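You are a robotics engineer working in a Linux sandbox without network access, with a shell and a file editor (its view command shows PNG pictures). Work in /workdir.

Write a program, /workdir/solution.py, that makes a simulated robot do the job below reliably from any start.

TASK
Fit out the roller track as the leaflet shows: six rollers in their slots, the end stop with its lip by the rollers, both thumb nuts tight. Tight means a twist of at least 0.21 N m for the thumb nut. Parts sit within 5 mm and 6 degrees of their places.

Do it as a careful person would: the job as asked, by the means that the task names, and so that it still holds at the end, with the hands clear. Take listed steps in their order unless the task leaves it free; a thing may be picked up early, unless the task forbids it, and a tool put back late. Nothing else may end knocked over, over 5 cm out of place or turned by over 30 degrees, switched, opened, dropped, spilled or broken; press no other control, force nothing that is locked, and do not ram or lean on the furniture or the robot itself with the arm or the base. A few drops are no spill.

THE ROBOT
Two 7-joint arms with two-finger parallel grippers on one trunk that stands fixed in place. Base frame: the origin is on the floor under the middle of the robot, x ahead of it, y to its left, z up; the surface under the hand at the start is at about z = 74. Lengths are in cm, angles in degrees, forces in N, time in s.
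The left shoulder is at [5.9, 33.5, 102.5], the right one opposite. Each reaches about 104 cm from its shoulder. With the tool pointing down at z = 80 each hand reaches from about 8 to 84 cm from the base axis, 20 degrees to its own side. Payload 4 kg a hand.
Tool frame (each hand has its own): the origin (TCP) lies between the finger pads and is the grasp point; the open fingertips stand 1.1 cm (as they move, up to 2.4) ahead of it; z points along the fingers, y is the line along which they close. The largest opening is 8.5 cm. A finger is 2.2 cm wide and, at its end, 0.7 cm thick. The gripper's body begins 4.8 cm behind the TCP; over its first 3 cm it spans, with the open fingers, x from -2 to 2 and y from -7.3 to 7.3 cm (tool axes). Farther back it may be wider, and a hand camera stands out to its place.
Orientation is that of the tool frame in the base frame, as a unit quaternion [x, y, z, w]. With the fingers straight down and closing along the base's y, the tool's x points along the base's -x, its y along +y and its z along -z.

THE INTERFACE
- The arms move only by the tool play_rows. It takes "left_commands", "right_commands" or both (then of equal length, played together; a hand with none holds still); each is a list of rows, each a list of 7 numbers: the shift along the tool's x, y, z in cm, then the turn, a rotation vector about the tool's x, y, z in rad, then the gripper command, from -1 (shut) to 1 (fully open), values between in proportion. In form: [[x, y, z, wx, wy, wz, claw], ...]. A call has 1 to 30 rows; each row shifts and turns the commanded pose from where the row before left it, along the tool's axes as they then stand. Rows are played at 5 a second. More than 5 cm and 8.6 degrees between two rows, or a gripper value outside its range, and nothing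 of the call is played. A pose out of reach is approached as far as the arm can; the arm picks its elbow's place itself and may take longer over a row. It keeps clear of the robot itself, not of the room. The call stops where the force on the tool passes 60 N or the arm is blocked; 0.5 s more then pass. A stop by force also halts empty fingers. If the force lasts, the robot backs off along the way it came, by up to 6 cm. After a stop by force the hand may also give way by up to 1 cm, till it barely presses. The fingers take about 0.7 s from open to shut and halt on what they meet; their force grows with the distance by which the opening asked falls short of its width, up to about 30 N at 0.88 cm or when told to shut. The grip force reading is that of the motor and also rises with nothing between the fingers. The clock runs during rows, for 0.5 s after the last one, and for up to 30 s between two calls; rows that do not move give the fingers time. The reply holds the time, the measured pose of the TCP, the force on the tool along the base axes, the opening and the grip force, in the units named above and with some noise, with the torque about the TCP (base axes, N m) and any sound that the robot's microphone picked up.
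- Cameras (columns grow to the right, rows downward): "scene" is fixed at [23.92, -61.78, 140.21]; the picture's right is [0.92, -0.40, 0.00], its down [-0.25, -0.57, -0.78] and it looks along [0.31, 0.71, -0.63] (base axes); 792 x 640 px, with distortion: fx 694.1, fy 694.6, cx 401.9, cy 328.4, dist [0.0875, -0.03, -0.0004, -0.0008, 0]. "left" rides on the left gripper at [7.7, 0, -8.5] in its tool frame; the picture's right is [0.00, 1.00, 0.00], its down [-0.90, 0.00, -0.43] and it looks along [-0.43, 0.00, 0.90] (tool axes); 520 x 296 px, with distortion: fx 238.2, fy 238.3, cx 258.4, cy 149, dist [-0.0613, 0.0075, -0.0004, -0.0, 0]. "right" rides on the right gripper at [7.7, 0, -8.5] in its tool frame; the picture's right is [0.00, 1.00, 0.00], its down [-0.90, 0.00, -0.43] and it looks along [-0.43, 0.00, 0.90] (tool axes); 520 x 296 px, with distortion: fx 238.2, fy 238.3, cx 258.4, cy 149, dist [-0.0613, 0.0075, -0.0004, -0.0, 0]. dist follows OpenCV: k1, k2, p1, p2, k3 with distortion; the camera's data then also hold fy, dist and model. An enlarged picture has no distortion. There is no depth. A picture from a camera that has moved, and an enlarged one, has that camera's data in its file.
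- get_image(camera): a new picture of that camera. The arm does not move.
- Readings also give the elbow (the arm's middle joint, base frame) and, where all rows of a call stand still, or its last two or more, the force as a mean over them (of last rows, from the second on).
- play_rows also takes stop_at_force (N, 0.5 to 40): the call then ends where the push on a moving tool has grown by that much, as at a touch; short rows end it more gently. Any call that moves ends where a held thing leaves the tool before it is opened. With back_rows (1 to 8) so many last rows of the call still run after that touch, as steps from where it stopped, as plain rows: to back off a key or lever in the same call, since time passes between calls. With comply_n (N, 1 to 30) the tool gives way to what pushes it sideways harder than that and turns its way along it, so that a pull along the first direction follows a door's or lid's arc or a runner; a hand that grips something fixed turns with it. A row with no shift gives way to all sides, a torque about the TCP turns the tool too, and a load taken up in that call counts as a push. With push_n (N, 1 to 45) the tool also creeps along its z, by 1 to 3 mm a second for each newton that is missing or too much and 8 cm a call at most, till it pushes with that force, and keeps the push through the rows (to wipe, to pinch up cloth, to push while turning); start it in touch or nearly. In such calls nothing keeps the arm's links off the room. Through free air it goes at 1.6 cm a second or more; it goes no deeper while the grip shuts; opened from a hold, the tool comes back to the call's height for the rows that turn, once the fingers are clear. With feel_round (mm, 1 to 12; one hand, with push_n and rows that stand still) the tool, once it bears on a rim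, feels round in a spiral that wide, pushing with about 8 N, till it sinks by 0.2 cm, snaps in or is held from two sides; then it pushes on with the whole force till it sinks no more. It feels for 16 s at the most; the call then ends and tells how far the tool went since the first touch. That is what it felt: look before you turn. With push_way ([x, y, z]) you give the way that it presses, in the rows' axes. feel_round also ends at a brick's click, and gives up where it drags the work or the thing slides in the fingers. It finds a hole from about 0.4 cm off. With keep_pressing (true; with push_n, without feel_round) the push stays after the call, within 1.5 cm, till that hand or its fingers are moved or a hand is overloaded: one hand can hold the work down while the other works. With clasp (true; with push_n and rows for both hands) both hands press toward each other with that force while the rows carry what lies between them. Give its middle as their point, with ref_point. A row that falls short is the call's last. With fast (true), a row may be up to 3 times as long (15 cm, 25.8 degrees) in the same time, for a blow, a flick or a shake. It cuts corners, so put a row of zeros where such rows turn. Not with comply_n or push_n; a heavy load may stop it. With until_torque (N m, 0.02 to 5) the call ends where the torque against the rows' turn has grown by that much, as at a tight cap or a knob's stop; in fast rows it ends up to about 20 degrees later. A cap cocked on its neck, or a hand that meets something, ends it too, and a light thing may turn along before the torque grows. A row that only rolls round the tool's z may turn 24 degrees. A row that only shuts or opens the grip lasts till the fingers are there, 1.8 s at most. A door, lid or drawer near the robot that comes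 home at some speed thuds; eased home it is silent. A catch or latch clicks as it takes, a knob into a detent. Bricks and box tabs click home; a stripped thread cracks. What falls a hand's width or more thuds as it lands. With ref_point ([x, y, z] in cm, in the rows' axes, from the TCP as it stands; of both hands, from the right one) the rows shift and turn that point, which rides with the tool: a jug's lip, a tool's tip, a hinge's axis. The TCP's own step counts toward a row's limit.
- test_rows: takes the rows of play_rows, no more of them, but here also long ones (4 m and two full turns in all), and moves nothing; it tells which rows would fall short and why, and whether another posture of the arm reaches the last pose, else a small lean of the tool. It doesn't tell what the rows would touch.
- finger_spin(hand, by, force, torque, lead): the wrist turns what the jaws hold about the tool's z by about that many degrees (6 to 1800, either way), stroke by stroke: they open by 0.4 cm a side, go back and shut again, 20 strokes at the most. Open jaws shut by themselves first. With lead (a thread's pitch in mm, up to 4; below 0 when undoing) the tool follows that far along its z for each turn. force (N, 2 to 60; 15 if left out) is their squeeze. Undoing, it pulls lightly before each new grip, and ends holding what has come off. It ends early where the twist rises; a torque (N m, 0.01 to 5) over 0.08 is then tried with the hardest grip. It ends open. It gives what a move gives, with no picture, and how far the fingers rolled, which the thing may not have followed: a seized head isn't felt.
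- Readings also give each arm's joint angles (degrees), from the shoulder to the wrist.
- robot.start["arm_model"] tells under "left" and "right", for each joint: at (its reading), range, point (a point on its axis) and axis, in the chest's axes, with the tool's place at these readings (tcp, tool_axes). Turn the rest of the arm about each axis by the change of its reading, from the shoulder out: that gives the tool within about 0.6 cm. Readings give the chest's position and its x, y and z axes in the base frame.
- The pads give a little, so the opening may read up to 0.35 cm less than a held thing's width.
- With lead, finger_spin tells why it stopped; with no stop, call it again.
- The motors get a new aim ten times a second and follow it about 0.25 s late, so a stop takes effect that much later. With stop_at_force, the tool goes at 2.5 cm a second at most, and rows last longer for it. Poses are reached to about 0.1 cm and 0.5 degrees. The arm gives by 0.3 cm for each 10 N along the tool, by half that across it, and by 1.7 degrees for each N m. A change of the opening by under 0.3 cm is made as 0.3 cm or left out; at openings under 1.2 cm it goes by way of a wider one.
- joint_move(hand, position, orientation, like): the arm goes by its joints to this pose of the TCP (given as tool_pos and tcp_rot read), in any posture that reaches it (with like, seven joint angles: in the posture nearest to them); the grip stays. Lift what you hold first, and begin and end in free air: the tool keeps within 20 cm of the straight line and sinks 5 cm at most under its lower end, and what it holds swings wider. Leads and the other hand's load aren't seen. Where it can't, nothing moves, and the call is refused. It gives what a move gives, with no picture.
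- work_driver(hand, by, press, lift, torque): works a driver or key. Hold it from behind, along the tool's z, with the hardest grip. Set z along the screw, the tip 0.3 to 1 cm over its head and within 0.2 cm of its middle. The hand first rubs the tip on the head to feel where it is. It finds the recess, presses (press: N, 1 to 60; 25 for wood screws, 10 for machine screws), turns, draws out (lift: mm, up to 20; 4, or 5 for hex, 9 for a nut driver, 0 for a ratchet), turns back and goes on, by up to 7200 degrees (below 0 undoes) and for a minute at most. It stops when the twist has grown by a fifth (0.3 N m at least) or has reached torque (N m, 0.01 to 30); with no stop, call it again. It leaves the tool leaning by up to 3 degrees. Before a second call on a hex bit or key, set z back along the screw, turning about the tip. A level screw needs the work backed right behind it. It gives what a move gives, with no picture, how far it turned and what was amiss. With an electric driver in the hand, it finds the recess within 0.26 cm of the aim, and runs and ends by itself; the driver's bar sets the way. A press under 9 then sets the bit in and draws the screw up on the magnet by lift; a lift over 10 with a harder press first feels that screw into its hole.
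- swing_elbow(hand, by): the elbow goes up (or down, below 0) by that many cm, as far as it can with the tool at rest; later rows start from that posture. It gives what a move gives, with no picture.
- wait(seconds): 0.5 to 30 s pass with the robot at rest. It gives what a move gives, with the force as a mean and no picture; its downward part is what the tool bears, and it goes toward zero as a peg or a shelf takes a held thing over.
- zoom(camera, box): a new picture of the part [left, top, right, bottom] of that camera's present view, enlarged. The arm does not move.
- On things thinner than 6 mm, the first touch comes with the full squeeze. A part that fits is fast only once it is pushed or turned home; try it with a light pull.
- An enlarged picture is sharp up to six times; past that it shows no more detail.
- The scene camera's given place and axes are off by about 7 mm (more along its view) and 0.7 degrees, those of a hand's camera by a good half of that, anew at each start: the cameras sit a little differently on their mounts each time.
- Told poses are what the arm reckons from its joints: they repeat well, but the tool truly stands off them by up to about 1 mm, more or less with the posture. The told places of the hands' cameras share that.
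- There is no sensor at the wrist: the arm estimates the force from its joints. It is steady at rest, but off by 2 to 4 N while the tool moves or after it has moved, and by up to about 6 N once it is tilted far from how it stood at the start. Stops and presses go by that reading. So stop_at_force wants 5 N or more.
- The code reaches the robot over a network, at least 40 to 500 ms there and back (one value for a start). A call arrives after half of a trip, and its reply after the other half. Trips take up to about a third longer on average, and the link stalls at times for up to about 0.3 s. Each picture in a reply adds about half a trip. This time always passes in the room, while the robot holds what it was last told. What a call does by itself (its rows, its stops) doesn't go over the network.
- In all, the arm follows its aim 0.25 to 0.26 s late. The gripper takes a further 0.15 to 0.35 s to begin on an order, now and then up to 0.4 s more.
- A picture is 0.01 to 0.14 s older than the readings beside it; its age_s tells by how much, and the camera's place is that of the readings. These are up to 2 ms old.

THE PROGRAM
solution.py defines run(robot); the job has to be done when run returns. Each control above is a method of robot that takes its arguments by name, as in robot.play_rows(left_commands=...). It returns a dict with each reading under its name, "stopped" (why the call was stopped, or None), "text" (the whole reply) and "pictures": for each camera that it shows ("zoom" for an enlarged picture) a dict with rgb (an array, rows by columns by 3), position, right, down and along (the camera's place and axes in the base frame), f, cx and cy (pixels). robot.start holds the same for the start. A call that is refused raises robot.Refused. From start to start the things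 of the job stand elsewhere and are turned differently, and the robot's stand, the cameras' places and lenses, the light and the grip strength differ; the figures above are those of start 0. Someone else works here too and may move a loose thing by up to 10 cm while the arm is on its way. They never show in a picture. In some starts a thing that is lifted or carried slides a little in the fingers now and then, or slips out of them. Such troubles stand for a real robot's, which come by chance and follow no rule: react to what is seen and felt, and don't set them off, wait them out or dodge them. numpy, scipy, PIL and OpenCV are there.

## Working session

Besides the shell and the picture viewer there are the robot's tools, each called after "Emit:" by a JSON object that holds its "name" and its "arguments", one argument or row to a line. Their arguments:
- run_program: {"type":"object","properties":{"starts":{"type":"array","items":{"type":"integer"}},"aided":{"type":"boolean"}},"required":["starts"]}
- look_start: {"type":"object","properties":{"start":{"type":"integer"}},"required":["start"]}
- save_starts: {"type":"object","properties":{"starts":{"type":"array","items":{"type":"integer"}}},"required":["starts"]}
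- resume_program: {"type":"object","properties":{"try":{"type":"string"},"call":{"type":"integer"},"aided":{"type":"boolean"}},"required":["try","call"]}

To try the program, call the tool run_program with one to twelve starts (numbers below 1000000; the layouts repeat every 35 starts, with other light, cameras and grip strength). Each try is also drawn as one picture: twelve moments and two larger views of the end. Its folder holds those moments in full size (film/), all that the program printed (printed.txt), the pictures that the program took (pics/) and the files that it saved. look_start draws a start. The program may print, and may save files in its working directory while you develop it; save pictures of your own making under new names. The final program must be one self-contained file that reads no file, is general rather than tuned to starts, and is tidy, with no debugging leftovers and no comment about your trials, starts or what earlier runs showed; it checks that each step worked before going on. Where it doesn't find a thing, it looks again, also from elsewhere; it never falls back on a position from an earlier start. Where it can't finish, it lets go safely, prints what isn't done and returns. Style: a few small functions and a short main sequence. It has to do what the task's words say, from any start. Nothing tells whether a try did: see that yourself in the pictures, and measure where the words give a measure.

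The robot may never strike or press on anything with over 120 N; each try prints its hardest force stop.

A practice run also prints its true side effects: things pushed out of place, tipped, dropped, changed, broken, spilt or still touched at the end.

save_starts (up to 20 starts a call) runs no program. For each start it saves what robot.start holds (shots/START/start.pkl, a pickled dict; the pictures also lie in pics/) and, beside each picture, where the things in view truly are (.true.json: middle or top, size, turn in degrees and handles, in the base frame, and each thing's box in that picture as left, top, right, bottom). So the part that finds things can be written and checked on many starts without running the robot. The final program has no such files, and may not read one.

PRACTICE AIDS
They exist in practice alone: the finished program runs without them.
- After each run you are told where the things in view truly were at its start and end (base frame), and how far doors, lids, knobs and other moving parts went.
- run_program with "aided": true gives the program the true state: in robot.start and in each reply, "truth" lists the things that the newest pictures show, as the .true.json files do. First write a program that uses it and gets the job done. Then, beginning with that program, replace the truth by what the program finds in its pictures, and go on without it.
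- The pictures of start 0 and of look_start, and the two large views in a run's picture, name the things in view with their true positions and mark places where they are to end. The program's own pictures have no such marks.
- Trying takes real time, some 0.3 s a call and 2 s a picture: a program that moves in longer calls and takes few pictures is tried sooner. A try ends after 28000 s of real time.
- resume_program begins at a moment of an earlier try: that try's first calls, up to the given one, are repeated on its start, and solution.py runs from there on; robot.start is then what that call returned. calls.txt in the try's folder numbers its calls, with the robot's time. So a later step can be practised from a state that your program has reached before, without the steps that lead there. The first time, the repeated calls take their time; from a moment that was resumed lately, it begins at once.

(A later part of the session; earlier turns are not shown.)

```bash
cd /workdir && wc -l src/* dev/* && cat src/a_geom.py src/b_vision.py
```

```text
     103 src/a_geom.py
     286 src/b_vision.py
     101 src/c_hand.py
      72 src/d_plan.py
     232 src/e_job.py
   13260 dev/a.png
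   15499 dev/b.png
      40 dev/base.py
       3 dev/build.sh
      48 dev/e1.py
      13 dev/e2.py
      17 dev/fit2.py
      92 dev/fitdims.py
       0 dev/frames.json
      27 dev/layouts.py
      20 dev/leaf.py
       4 dev/lg.sh
      46 dev/lib.py
   13443 dev/m0.png
   13367 dev/m1.png
   12065 dev/m2.png
      13 dev/mo.py
      18 dev/mont.py
    3700 dev/o00.png
    4374 dev/o01.png
    3240 dev/o02.png
    3476 dev/o03.png
    3945 dev/o04.png
    4091 dev/o05.png
    2061 dev/o06.png
    2827 dev/o07.png
    3929 dev/o08.png
    4060 dev/o09.png
       6 dev/o1.txt
    2632 dev/o10.png
    3925 dev/o11.png
    3156 dev/o12.png
    3946 dev/o13.png
    4453 dev/o14.png
    2524 dev/o15.png
    1519 dev/o16.png
    1375 dev/o17.png
    3754 dev/o18.png
    3610 dev/o19.png
       6 dev/o2.txt
    1123 dev/o20.png
    3875 dev/o21.png
    1970 dev/o22.png
    2489 dev/o23.png
    3302 dev/o24.png
    3177 dev/o25.png
    3345 dev/o26.png
    3333 dev/o27.png
    3607 dev/o28.png
    3185 dev/o29.png
    3311 dev/o30.png
    3193 dev/o31.png
    3211 dev/o32.png
    3134 dev/o33.png
    3154 dev/o34.png
    3217 dev/o35.png
    3406 dev/o36.png
    3209 dev/o37.png
      18 dev/rect.py
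       8 dev/t.txt
      11 dev/t1.py
     321 dev/t10.pkl
      19 dev/t10.py
       8 dev/t11.py
    1498 dev/t12.pkl
      34 dev/t12.py
     192 dev/t2.pkl
      31 dev/t2.py
      22 dev/t3.py
      10 dev/t4.py
      73 dev/t5.py
       3 dev/t6.py
      14 dev/t7.py
      41 dev/t8.py
      21 dev/t9.py
      74 dev/tail.py
      27 dev/tri.py
    1137 dev/v00.png
    1267 dev/v01.png
    1533 dev/v02.png
    1384 dev/v03.png
    1415 dev/v04.png
    1193 dev/v05.png
    1591 dev/v06.png
    1595 dev/v07.png
    1131 dev/v08.png
    1450 dev/v09.png
       5 dev/v1.py
    1570 dev/v10.png
    1423 dev/v11.png
    1502 dev/v12.png
    1175 dev/v13.png
    1470 dev/v14.png
    1509 dev/v15.png
    1664 dev/v16.png
    1738 dev/v17.png
    1142 dev/v18.png
     987 dev/v19.png
    1604 dev/v20.png
     985 dev/v21.png
    1589 dev/v22.png
    1625 dev/v23.png
     927 dev/v24.png
     915 dev/v25.png
     861 dev/v26.png
     840 dev/v27.png
     832 dev/v28.png
     824 dev/v29.png
     885 dev/v30.png
     877 dev/v31.png
     903 dev/v32.png
     870 dev/v33.png
     904 dev/v34.png
     864 dev/v35.png
     793 dev/v36.png
     650 dev/v37.png
       1 dev/x_-0.3.npy
       1 dev/x_0.3.npy
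       6 dev/x_cam.npy
       1 dev/x_tool.npy
  238682 total
"""Fit out the roller track: four steel rollers, two rubber rollers, the end stop, two thumb nuts.

Lengths are in cm and angles in degrees; a pose is a 4 x 4 matrix in the base frame.
The hand cameras are calibrated on the track itself. Every part is found by its colours
and measured by fitting its outline: before it is gripped, in the grip, and in its place.
"""
from collections import Counter, namedtuple
from copy import copy
from itertools import combinations, product

import cv2
import numpy as np
from numpy.linalg import inv, norm
from scipy.optimize import least_squares
from scipy.spatial.transform import Rotation

TABLE = 74.0
RAIL_TOP, AXLE_HEIGHT, STUD_TOP, STUD_X, STOP_PLATE = 5.0, 4.0, 6.75, 7.6, 0.4
NUT_SET_ON, NUT_TIGHT = 6.9, 6.2  # height of its middle
SLOT_Y = [31.8, 26.8, 21.8, 16.8, 11.8, 6.8]
LEAFLET = ["steel", "steel", "steel", "rubber", "steel", "rubber"]  # from the open end to the stop


# ---------------------------------------------------------------- poses and shapes

def pose(x=0.0, y=0.0, z=0.0, yaw=0.0, pitch=0.0, roll=0.0):
    return placed([x, y, z], Rotation.from_euler("ZYX", [yaw, pitch, roll], degrees=True).as_matrix())


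def placed(position, axes):
    result = np.eye(4)
    result[:3, :3], result[:3, 3] = axes, position
    return result


def nudge(six):
    """The pose of a shift and a rotation vector."""
    return placed(six[:3], Rotation.from_rotvec(six[3:6], degrees=True).as_matrix())


def apply(at, points):
    return np.asarray(points, float) @ at[:3, :3].T + at[:3, 3]


def apart(a, b):
    return norm(a[:3, 3] - b[:3, 3])


def angle(a, b):
    return np.degrees(np.arccos(np.clip(np.dot(a, b), -1, 1)))


def box(xs, ys, zs):
    return np.array(list(product(xs, ys, zs)), float)


def turned(profile, sides=24):
    """Corners of a convex body round z; the profile lists (radius, z)."""
    a = np.arange(sides) * 2 * np.pi / sides
    return np.vstack([np.c_[r * np.cos(a), r * np.sin(a), np.full(sides, z)] for r, z in profile])


def track_shape():
    """Origin on the table between the studs, y along the rails. A shape is a list of convex bodies."""
    bodies = [box((-9.5, 9.5), (-2.2, 2.2), (4.6, RAIL_TOP))]
    bodies += [box((-6.8, 6.8), ys, (0, 1.6)) for ys in ((3.45, 4.85), (33.15, 34.55))]
    cuts = [-2.2, *SLOT_Y[::-1], 34.8]
    for side, (a, b) in product((1, -1), zip(cuts, cuts[1:])):
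        wall, first, last = (6.8 * side, 7.2 * side), a in SLOT_Y, b in SLOT_Y
        tooth = [box(wall, (a + first * gap, b - last * gap), [z])
                 for gap, z in ((0.47, 3.4), (0.47, 4.5), (0.75, RAIL_TOP))]
        bodies += [box((6.8 * side, 9.5 * side), (a, b), (0, 0.25)), box(wall, (a, b), (0, 3.6)), np.vstack(tooth)]
    return bodies


def roller_shape(radius):
    """Origin in the middle, x along the axle."""
    drum = turned([(radius - 0.2, -6.5), (radius, -6.3), (radius, 6.3), (radius - 0.2, 6.5)])
    return [body[:, [2, 0, 1]] for body in (drum, turned([(0.3, -8), (0.3, 8)], 12))]


def stop_shape():
    """Origin under the middle of the plate, y toward the lip."""
    return [box((-9.5, 9.5), (-2, 2), (0, STOP_PLATE)), box((-3.6, 3.6), (1.6, 2), (0, 4.95))]


def nut_shape():
    return [turned([(1.3, -0.8), (1.48, -0.3), (1.48, 0.82)])]


def tip_ahead(gap):
    """How far the fingertips stand ahead of the TCP; they swing forward as they close."""
    return np.sqrt(5.75 ** 2 - (gap / 2 - 0.55) ** 2) - 3.3


def finger_shape(gap):
    tip, inner = tip_ahead(gap), gap / 2
    profiles = [(1.15, [(inner, tip), (inner + 0.75, tip), (inner + 1.4, tip - 3.2), (inner, tip - 3.8)]),
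                (1.5, [(inner + 1.4, tip - 3.2), (inner + 3.2, tip - 4.8), (inner + 3.2, tip - 5.6), (inner, tip - 3.8)]),
                (2.0, [(inner, tip - 4.2), (inner + 3.2, tip - 5.2), (7.0, -8.0), (0.5, -7.0)])]
    return [np.array([(x, side * y, z) for x in (-half, half) for y, z in corners])
            for side in (1, -1) for half, corners in profiles]


# ---------------------------------------------------------------- seeing

# colour: the class of the outline's inside; faint: weight of an edge that parts no classes;
# patches: (class, outline of the patch, share that must show it, or must not if below 0)
Kind = namedtuple("Kind", "shape colour faint heights yaws patches holes", defaults=(0.0, (), (), (), []))


def strip(xs, ys):
    return box(xs, ys, [0])[[0, 1, 3, 2], :2]


def disc(radius, x=0.0, y=0.0):
    return turned([(radius, 0)], 12)[:, :2] + (x, y)


def roller_kind(radius, colour, share):
    patches = [(colour, strip(xs, (-1.1, 1.1)), share) for xs in ((-6, -2), (-2, 2), (2, 6))]
    patches += [(colour, strip((-6, 6), ys), -0.6) for ys in ((-2.9, -2.1), (2.1, 2.9))]
    patches += [(colour, strip((x, x + 1), (-1.3, 1.3)), -0.5) for x in (-8.2, 7.2)]
    patches += [("plain", strip((-6.2, 6.2), (-1.2, 1.2)), 0.7)]
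    return Kind(roller_shape(radius), "plain" if colour == "shiny" else colour, 0.3, (2.1, 4.4), range(0, 180, 5), patches)


KINDS = {
    "track": Kind(track_shape(), "blue", 0.0, (0.0,), range(0, 360, 4),
                  [("blue", strip((x, x + 2), (y, y + 16)), 0.4) for x in (-9, 7) for y in (1, 18)]
                  + [("blue", strip((-8, 8), (-2.5, 1.5)), 0.5), ("blue", strip((-6, 6), (33, 35)), 0.3),
                     ("blue", strip((-4, 4), (7, 31)), -0.7)]),
    "steel": roller_kind(1.5, "shiny", 0.2),
    "rubber": roller_kind(1.6, "dark", 0.7),
    "stop": Kind(stop_shape(), "orange", 0.0, (0.0, 5.0), range(0, 180, 5),
                 [("orange", strip((x, x + 6), (-1.7, 1.7)), 0.6) for x in (-9, -3, 3)]
                 + [("orange", strip((x, x + 1.5), (-2, 2)), -0.6) for x in (-11.5, 10)],
                 [turned([(0.5, STOP_PLATE / 2)]) + (x, 0, 0) for x in (-STUD_X, STUD_X)]),
    "nut": Kind(nut_shape(), "dark", 0.0, (0.8, 6.0), [0],
                [("dark", disc(1.2), 0.75)] + [("dark", disc(0.7, *at), -0.25) for at in disc(2.8)[::2]]),
}


def ramp(value, low, high):
    return np.clip((value - low) / (high - low), 0, 1)


class View:
    """A hand camera's picture without distortion, scaled so that the table is (1, 1, 1)."""

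    def __init__(self, hand, picture):
        self.hand, self.f, self.centre = hand, picture["f"], np.array([picture["cx"], picture["cy"]])
        axes = Rotation.from_matrix(np.c_[picture["right"], picture["down"], picture["along"]]).as_matrix()
        self.tool, self.told = hand.at, placed(apply(hand.at, [7.7, 0, -8.5]), axes)
        rgb = picture["rgb"].astype(np.float32)
        if "dist" in picture:
            lens, pinhole = (np.array([[self.f, 0, picture["cx"]], [0, fy, picture["cy"]], [0, 0, 1]])
                             for fy in (picture["fy"], self.f))
            maps = cv2.initUndistortRectifyMap(lens, np.array(picture["dist"], float), None, pinhole,
                                               rgb.shape[1::-1], cv2.CV_32FC1)
            rgb = cv2.remap(rgb, *maps, cv2.INTER_CUBIC, borderMode=cv2.BORDER_REPLICATE)
        if hand.white is None:
            hand.white = np.median(rgb[:len(rgb) // 2].reshape(-1, 3), axis=0)
        self.rgb = cv2.GaussianBlur(np.maximum(rgb, 0) / hand.white, (0, 0), 0.6)
        self.classes = self.classify()
        self.free = np.ones(rgb.shape[:2], np.float32)

    def without(self, things, margin=0.012):
        """The same view, blind where it shows these things (shape, pose)."""
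        hidden = self.cover([self.project(apply(at, body)) for shape, at in things for body in shape])
        view = copy(self)
        view.free = self.free * (1 - cv2.dilate(hidden, np.ones((int(self.f * margin) * 2 + 1,) * 2, np.uint8)))
        return view

    def classify(self):
        red, green, blue = cv2.split(cv2.GaussianBlur(self.rgb, (0, 0), 0.6))
        light = (red + green + blue) / 3
        warmth = (red - blue) / (red + blue + 0.2)
        plain = ramp(abs(warmth), 0.2, 0.1)
        return {"blue": ramp(-warmth, 0.1, 0.25), "plain": plain, "light": light,
                "orange": ramp((red - green) / (red + green + 0.1), 0.17, 0.27),
                "dark": ramp(light, 0.62, 0.42) * plain}

    def project(self, points):
        """Pixels of points in the base frame; far outside the picture for those behind the camera."""
        camera = self.told @ self.hand.mount
        local = (points - camera[:3, 3]) @ camera[:3, :3]
        depth = local[..., 2:]
        return np.where(depth > 1.0, local[..., :2] / np.maximum(depth, 1.0) * self.f + self.centre, -1e5)

    def cover(self, bodies, scale=1):
        """Mask of what the projected bodies cover."""
        mask = np.zeros(np.array(self.rgb.shape[:2]) * scale, np.uint8)
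        for pixels in bodies:
            pixels = pixels[pixels[:, 0] > -1e5]
            if len(pixels) > 2:
                hull = cv2.convexHull(np.round(((pixels + 0.5) * scale - 0.5) * 16).astype(np.int32))
                cv2.fillConvexPoly(mask, hull, 1, shift=4)
        return mask


def sample(image, pixels):
    return cv2.remap(image, pixels.astype(np.float32), None, cv2.INTER_LINEAR)


def rim(body, pixels, step):
    """Points along the outline of a convex body, and the outward normals there."""
    start = cv2.convexHull(pixels.astype(np.float32), returnPoints=False)[:, 0]
    end = np.roll(start, -1)
    edge = pixels[end] - pixels[start]
    length = norm(edge, axis=1) + 1e-9
    walk = np.arange(step / 2, length.sum(), step) if pixels.min() > -1e4 else []
    k = np.searchsorted(length.cumsum(), walk)
    left = ((length.cumsum()[k] - walk) / length[k])[:, None]
    return np.c_[body[start[k]] * left + body[end[k]] * (1 - left), edge[k, ::-1] * (1, -1) / length[k, None]]


def outline(view, kind, at):
    """Points of the shape on its outline in the view, their pixels, and the outward normals there."""
    bodies = [view.project(apply(at, body)) for body in kind.shape]
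    step = np.clip(np.ptp(np.vstack(bodies), axis=0).max() / 16, 1.0, 3.0)
    outer = np.vstack([rim(body, pixels, step) for body, pixels in zip(kind.shape, bodies)])
    inner = [rim(hole, view.project(apply(at, hole)), step / 2) * (1, 1, 1, -1, -1) for hole in kind.holes]
    points, normals = np.hsplit(np.vstack([outer, *inner]), [3])
    pixels = view.project(apply(at, points))
    keep = ((pixels > 3) & (pixels < np.array(view.rgb.shape[1::-1]) - 4)).all(axis=1)
    if keep.any():
        beside = pixels[keep, None] + normals[keep, None] * np.array([1.2, 2.5])[:, None]
        covered = sample(view.cover(bodies, 2), beside * 2 + 0.5).any(axis=1) & (np.flatnonzero(keep) < len(outer))
        keep[keep] = ~covered & (sample(view.free, beside) > 0.9).all(axis=1)
    return points[keep], pixels[keep], normals[keep]


def find_edges(view, kind, pixels, normals, reach):
    """How far along each normal the object's edge lies, and whether there is one."""
    steps = np.arange(-np.ceil(reach) - 2.5, np.ceil(reach) + 2.6, 0.5)
    line = pixels[:, None] + normals[:, None] * steps[:, None]
    rgb, inside, free = (sample(image, line) for image in (view.rgb, view.classes[kind.colour], view.free))
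    change = norm(rgb[:, 2:-6] - rgb[:, 6:-2], axis=2)
    parting = (np.maximum(inside[:, :-8] - inside[:, 8:], 0) + kind.faint) * free[:, 4:-4]
    before, here, after = change[:, :-2], change[:, 1:-1], change[:, 2:]
    steps = steps[5:-5]
    strength = np.sqrt(here) * parting[:, 1:-1] * (here >= before) * (here >= after) * (here > 0.1) * (parting[:, 1:-1] > 0.25)
    best = np.arange(len(pixels)), (strength * (1 - 0.3 * abs(steps) / steps[-1])).argmax(axis=1)
    fine = (after[best] - before[best]) / np.maximum(2 * here[best] - before[best] - after[best], 1e-6)
    return steps[best[1]] + np.clip(fine, -1, 1) / 4, strength[best] > 0


def edge_matches(view, kind, at, reach):
    """Outline points with the edges found within reach (cm) of them, and the number of points tried."""
    points, pixels, normals = outline(view, kind, at)
    if not len(points):
        return points, pixels, normals, 0
    scale = view.f / np.median(norm(apply(at, points) - view.told[:3, 3], axis=1))
    offset, found = find_edges(view, kind, pixels, normals, max(reach * scale, 1.5))
    return points[found], (pixels + normals * offset[:, None])[found], normals[found], len(points)


def fit(views, kind, at, freedom, pivot=np.eye(4), reach=0.5):
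    """Move the pose until the outline lies on the views' edges; returns it and the share that does.

    freedom: how far it may plausibly shift along and turn about the axes of the pivot, which rides on it.
    """
    start, back, x, share = at @ pivot, inv(pivot), np.zeros(6), 0.0

    def misses(x, matches):
        at = start @ nudge(x * freedom) @ back
        return np.concatenate([((view.project(apply(at, points)) - edges) * normals).sum(axis=1)
                               for view, (points, edges, normals, _) in zip(views, matches)])

    for near in (reach, reach * 0.7, reach * 0.4, 0.15, 0.1):
        matches = [edge_matches(view, kind, at, near) for view in views]
        if sum(len(match[0]) for match in matches) < 12:
            return at, 0.0
        soft = max(0.5, near * 4)
        x = least_squares(lambda x: np.r_[np.arcsinh(misses(x, matches) / soft * 2), x], x,
                          loss="soft_l1", f_scale=1.5, max_nfev=15).x
        at = start @ nudge(x * freedom) @ back
        share = (abs(misses(x, matches)) < 1.0).sum() / sum(match[3] for match in matches)
    return at, share


def align(view, kind, at, moves):
    """Of the poses at @ move, the one whose outline meets the most edges."""
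    points, _, normals = outline(view, kind, at)
    if len(points) < 8:
        return at
    poses = at @ moves
    pixels = view.project(points @ poses[:, :3, :3].transpose(0, 2, 1) + poses[:, None, :3, 3])
    change = norm(sample(view.rgb, pixels - normals * 1.5) - sample(view.rgb, pixels + normals * 1.5), axis=2)
    inside, outside = (sample(view.classes[kind.colour], pixels + normals * k) for k in (-2.5, 2.5))
    parting = np.maximum(inside - outside, 0) + kind.faint * inside
    evidence = np.sqrt(np.minimum(change, 0.8)) * np.minimum(parting, 0.6) * sample(view.free, pixels)
    return poses[evidence.sum(axis=1).argmax()]


def moves(**ranges):
    """All poses on a grid; each keyword of pose() gives (half range, step)."""
    steps = [np.arange(-round(half / step), round(half / step) + 1) * step for half, step in ranges.values()]
    return np.array([pose(**dict(zip(ranges, values))) for values in product(*steps)])


def from_above(view, height, xs, ys):
    """The view's classes on a level grid at this height over the table; 0 where nothing is seen."""
    pixels = view.project(np.stack([*np.meshgrid(xs, ys), np.full((len(ys), len(xs)), TABLE + height)], axis=-1))
    maps = {name: sample(image, pixels) for name, image in {**view.classes, "free": view.free}.items()}
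    wide = cv2.getStructuringElement(cv2.MORPH_ELLIPSE, (int(3.4 / (xs[1] - xs[0])) | 1,) * 2)
    streak = cv2.morphologyEx(maps["light"], cv2.MORPH_TOPHAT, wide)
    maps["shiny"] = ramp(streak, 0.15, 0.35) * ramp(maps["light"], 0.8, 1.0) * maps["plain"]
    return {name: image * maps["free"] for name, image in maps.items()}


def search(view, kind, height, middle, span, cell=0.3):
    """Poses at this height where the view shows the kind's patches of colour, best first."""
    xs, ys = (np.arange(m - s, m + s, cell) for m, s in zip(middle, span))
    maps = from_above(view, height, xs, ys)
    half = int(max(norm(corners, axis=1).max() for _, corners, _ in kind.patches) / cell) + 2
    best, best_yaw = np.zeros((2, len(ys), len(xs)), np.float32)
    for yaw in kind.yaws:
        total, fits = 0.0, True
        for name, corners, need in kind.patches:
            kernel = np.zeros((2 * half + 1, 2 * half + 1), np.float32)
            cv2.fillConvexPoly(kernel, np.round(corners @ pose(yaw=yaw)[:2, :2].T / cell + half).astype(np.int32), 1)
            seen, shown = (cv2.filter2D(maps[key], -1, kernel / kernel.sum(), borderType=cv2.BORDER_CONSTANT)
                           for key in ("free", name))
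            share = shown / np.maximum(seen, 0.4)
            share = share if need > 0 else 1 - share
            total, fits = total + share * (0.5 + 0.5 * seen), fits & (share > abs(need))
            if not fits.any():
                break
        best_yaw[total * fits > best] = yaw
        best = np.maximum(best, total * fits)
    found = []
    while best.max() > 0 and len(found) < 10:
        row, column = np.unravel_index(cv2.GaussianBlur(best, (0, 0), 1).argmax(), best.shape)
        found.append(pose(xs[column], ys[row], TABLE + height, best_yaw[row, column]))
        cv2.circle(best, (int(column), int(row)), int(2.5 / cell), 0, -1)
    return found


PADS = Kind([box((-0.95, 0.95), ys, zs) * (1, side, 1) for side in (1, -1)
             for ys, zs in (((4.21, 5.02), (0.4, 0.94)), ((4.21, 4.22), (-2.3, 0.94)))], "dark")
SLIDES = {"track": moves(x=(2, 0.5), y=(4, 0.5), yaw=(4, 1)), "nut": moves(x=(0.8, 0.2), y=(0.8, 0.2))}
SLIDES["steel"] = SLIDES["rubber"] = SLIDES["stop"] = moves(x=(3, 0.25), y=(1, 0.2), yaw=(6, 1.5))
FREEDOM = {"track": [1, 1, 0.05, 0.01, 0.01, 2], "stop": [1, 1, 0.1, 0.1, 0.1, 3], "nut": [0.5, 0.5, 0.03, 0.01, 0.01, 0.01]}
FREEDOM["steel"] = FREEDOM["rubber"] = [1, 1, 0.3, 0.01, 0.5, 3]


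def camera_mount(view):
    """The camera's place against its told one, from where it shows the open pads; and how well they fit."""
    camera = inv(view.tool) @ view.told
    shifts = camera @ moves(x=(0.8, 0.1), y=(0.8, 0.1), z=(1.6, 0.4)) @ inv(camera)
    pads, share = fit([view], PADS, align(view, PADS, view.tool, shifts), [0.5, 0.5, 0.5, 0.1, 0.1, 0.3], reach=0.2)
    return inv(view.told) @ view.tool @ inv(pads) @ view.told @ view.hand.mount, share


def resembles(view, name, at):
    """Whether enough of it is in sight and, for a roller, an axle stands out and the drum is of its kind."""
    def shown(image, xs, ys):
        return sample(image, view.project(apply(at, box(xs, ys, [0]))).reshape(len(xs), len(ys), 2))

    if sample(view.free, view.project(apply(at, np.vstack(KINDS[name].shape)))[None]).mean() < 0.45:
        return False
    if name not in LEAFLET:
        return True
    light = view.classes["light"]
    ends = [shown(light, side * np.array([7.3, 7.5, 7.7]), np.linspace(-0.9, 0.9, 13)).mean(axis=0) for side in (1, -1)]
    axle = max(end[4:9].max() - max(end[:4].min(), end[9:].min()) for end in ends)
    streak = np.median(shown(light, np.linspace(-5, 5, 11), np.linspace(-1.1, 1.1, 12)), axis=0).max()
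    return axle > 0.13 and (streak > 0.75) == (name == "steel")


def measure(views, name, at):
    """The pose near this one at which the views show such a thing, and how surely (0 to 1)."""
    starts = at, align(views[-1], KINDS[name], at, SLIDES[name])
    at, share = max((fit(views, KINDS[name], start, FREEDOM[name]) for start in starts), key=lambda one: one[1])
    return at, share * any(resembles(view, name, at) for view in views)


def detect(views, name, heights, middle, span):
    """The poses at which the views show such a thing, the surest first."""
    seen = []
    for view, height in product(views, heights):
        for guess in search(view, KINDS[name], height, middle, span, 0.5 if name == "track" else 0.3):
            turns = (0, 180) if name == "stop" else (0,)
            seen.append(max((measure([view], name, guess @ pose(yaw=turn)) for turn in turns), key=lambda one: one[1]))
    seen = [(at, share) for at, share in seen if share > 0.6]
    seen.sort(key=lambda one: -one[1] - sum(share - 0.5 for at, share in seen if apart(at, one[0]) < 1))
    return [at for k, (at, _) in enumerate(seen) if all(apart(at, other) > 2.5 for other, _ in seen[:k])]
```

```bash
cd /workdir && cat src/c_hand.py src/d_plan.py
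```

```text
# ---------------------------------------------------------------- moving

DOWN = pose(pitch=180)
REACH, WRIST = 72.3, 31.0  # shoulder to wrist at the most; wrist to TCP


def unpack(at):
    """A tool pose as position, heading, and lean from straight down (rotation vector, level)."""
    axis = np.cross([0, 0, -1], at[:3, 2])
    lean = axis / max(norm(axis), 1e-9) * angle([0, 0, -1], at[:3, 2])
    upright = inv(nudge(np.r_[0, 0, 0, lean])) @ at @ DOWN
    return np.r_[at[:3, 3], np.degrees(np.arctan2(upright[1, 0], upright[0, 0])), lean[:2]]


def pack(six):
    return nudge([*six[:3], *six[4:], 0]) @ pose(yaw=six[3]) @ DOWN


def raised(at, by):
    return pose(z=by) @ at


class Hand:
    def __init__(self, robot, side):
        self.robot, self.side, self.sense = robot, side, 1 if side == "left" else -1
        self.shoulder = np.add(robot.start["chest position"], robot.start["arm_model"][side]["point"][1])
        self.mount, self.mounts, self.white, self.claw = np.eye(4), [], None, 1.0
        self.rest = pose(38, 42 * self.sense, 100, 90 * self.sense) @ DOWN
        self.read(robot.start)

    def read(self, reply):
        self.at = placed(reply[self.side + "_tool_pos"], Rotation.from_quat(reply[self.side + "_tcp_rot"]).as_matrix())
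        self.gap, self.wrist = reply[self.side + "_finger_gap"], reply[self.side + "_joint angles"][6]
        return reply

    def play(self, rows, **options):
        return self.read(self.robot.play_rows(**{self.side + "_commands": rows}, **options))

    def stretch(self, at):
        """From the shoulder to the wrist, with the tool at this pose."""
        return apply(at, [0, 0, -WRIST]) - self.shoulder

    def bearing(self, at):
        return np.degrees(np.arctan2(*self.stretch(at)[1::-1]))

    def twist(self, at):
        """The last joint's angle that this pose needs with the elbow up."""
        return 180 - (self.sense * (unpack(at)[3] - self.bearing(at))) % 360

    def can_reach(self, at):
        return norm(self.stretch(at)) < REACH and abs(self.twist(at)) < 160

    def drawn_in(self, at):
        """The pose, moved level toward the shoulder as far as needed to lie within reach."""
        arm = self.stretch(at)
        excess = max(1 - np.sqrt(REACH ** 2 - arm[2] ** 2) / norm(arm[:2]), 0)
        return pose(*(-arm[:2] * excess)) @ at

    def unwound(self, at, twist):
        """As unpack, with the heading that the last joint reaches without passing its end."""
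        six = unpack(at)
        six[3] += 360 * np.round((self.bearing(at) + self.sense * (180 - twist) - six[3]) / 360)
        return six

    def move(self, *goals, step=4.0, **options):
        """Go through the poses in straight lines, step cm a row; False if something stopped the hand."""
        last, at, rows = self.unwound(self.at, self.wrist), self.at, []
        for goal in goals:
            six = self.unwound(goal, self.twist(goal))
            short = (six[3] - last[3] + 180) % 360 - 180
            six[3] = last[3] + short if abs(short) < 25 else six[3]
            change = six - last
            count = int(max(norm(change[:3]) / step, (abs(change[3]) + norm(change[4:])) / min(8, step * 4))) + 1
            for k in range(1, count + 1):
                row, at = inv(at) @ pack(last + change * k / count), pack(last + change * k / count)
                rows.append([*row[:3, 3].tolist(), *Rotation.from_matrix(row[:3, :3]).as_rotvec().tolist(), self.claw])
            last = six
        rows += [[0] * 6 + [self.claw]]
        return not any(self.play(rows[k:k + 30], **options)["stopped"] for k in range(0, len(rows), 30))

    def settle(self, goal):
        """Go to the pose and trim what is left over."""
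        for _ in range(4):
            self.move(goal, step=1.0)
            if apart(self.at, goal) < 0.04:
                return

    def grip(self, gap):
        self.claw = float(np.clip(gap / 4.25 - 1, -1, 1))
        self.play([[0] * 6 + [self.claw]] * 2)

    def look(self):
        """A new view; with the fingers wide open it also tells how the camera sits on its mount."""
        view = View(self, self.robot.get_image(camera=self.side)["pictures"][self.side])
        if self.gap > 8.45:
            self.mounts.append(camera_mount(view))
            best = [mount for mount, _ in sorted(self.mounts, key=lambda one: -one[1])[:3]]
            self.mount = placed(np.median(best, axis=0)[:3, 3], Rotation.from_matrix(np.mean(best, axis=0)[:3, :3]).as_matrix())
        return view.without([(finger_shape(self.gap), self.at)])


# ---------------------------------------------------------------- choosing a grip

# point: where the pads meet the part; depth: how far the fingertips pass it
Hold = namedtuple("Hold", "point depth width opening yaws rolls")
HOLDS = {"steel": Hold((0, 0, 0), 0.9, 3.0, 4.5, (0, 180), (0,)),
         "rubber": Hold((0, 0, 0), 0.9, 3.2, 4.7, (0, 180), (0,)),
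         "stop": Hold((0, 1.8, 3.5), 1.5, 0.4, 2.8, (0, 180), (0, 8, -8, 16, -16, 24, -24)),
         "nut": Hold((0, 0, 0.25), 0.5, 2.9, 4.5, range(0, 360, 30), (0,))}
LEANS = (0, 8, -8, 16, -16, 24, -24, 32)
Plan = namedtuple("Plan", "cost hand part take give goal origin", defaults=[None])


def grasp(hold, yaw, lean, roll=0):
    """The tool's pose in the part's frame; lean is about the line along which the fingers close."""
    pads = pose(*hold.point, yaw) @ pose(z=0.9 * abs(np.sin(np.radians(lean)))) @ DOWN @ pose(pitch=lean, roll=roll)
    return pads @ pose(z=hold.depth - tip_ahead(hold.width))


def hand_points(gap):
    """Points all over the fingers, the camera and the wrist, in the tool's frame."""
    bodies = finger_shape(gap) + [box((4, 10.5), (-2.5, 2.5), (-12, -6.5)), turned([(4.7, -8), (4.7, -25)], 6)]
    return np.vstack([np.linspace(a, b, 8) for body in bodies for a, b in combinations(body, 2)])


class Relief:
    """The height of the table with these things (shape, pose) on it."""
    CELL, CORNER = 0.2, np.array([20, -70])

    def __init__(self, things):
        self.heights, layers = np.full((700, 450), TABLE, np.float32), []
        for corners in (apply(at, body) for shape, at in things for body in shape):
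            levels = np.unique(corners[:, 2].round(1))
            layers += [(top, corners[corners[:, 2] > low - 0.06]) for low, top in zip(levels, levels[1:])]
        for top, corners in sorted(layers, key=lambda layer: layer[0]):
            cv2.fillConvexPoly(self.heights, cv2.convexHull(self.cells(corners).round().astype(np.int32)), top)

    def cells(self, points):
        return (points[:, :2] - self.CORNER) / self.CELL

    def under(self, points):
        return sample(self.heights, self.cells(points)[None])[0]

    def clears(self, points):
        return (points[:, 2] > self.under(points) + 0.2).all()


def crowding(points, edge):
    """How far the points pass a board that stands at this x and leans back, as the leaflet does."""
    return max((points[:, 0] - edge - (points[:, 2] - TABLE) * 0.45).max(), 0)


def best_plan(hands, part, goals, leans, relief, edge, chance):
    """The easiest way for one hand to take the part and set it at one of the goals, or None."""
    hold, plans = HOLDS[part.name], []
    points = hand_points(hold.opening), hand_points(hold.width + 0.7)
    edge = max(edge, apply(part.at, np.vstack(KINDS[part.name].shape))[:, 0].max())

    def effort(hand, at, points):
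        if not (hand.can_reach(at) and hand.can_reach(raised(at, 3)) and relief.clears(apply(at, points))):
            return np.inf
        return norm(hand.stretch(at)) / 10 + (hand.twist(at) / 90) ** 2 + 3 * crowding(apply(at, points), edge)

    for hand, yaw, lean in product(hands, hold.yaws, leans):
        give = grasp(hold, yaw, lean)
        takes = [(grasp(hold, yaw, lean, roll), abs(lean) / 8 + abs(roll) / 4) for roll in hold.rolls]
        cost, take = min(((effort(hand, part.at @ take, points[0]) + extra, take) for take, extra in takes), key=lambda one: one[0])
        for goal in goals if cost < np.inf else ():
            total = cost + effort(hand, goal @ give, points[1]) + apart(part.at, goal) / 20
            plans.append(Plan(total + chance(), hand, part, take, give, goal))
    return min((plan for plan in plans if plan.cost < np.inf), key=lambda plan: plan.cost, default=None)
```

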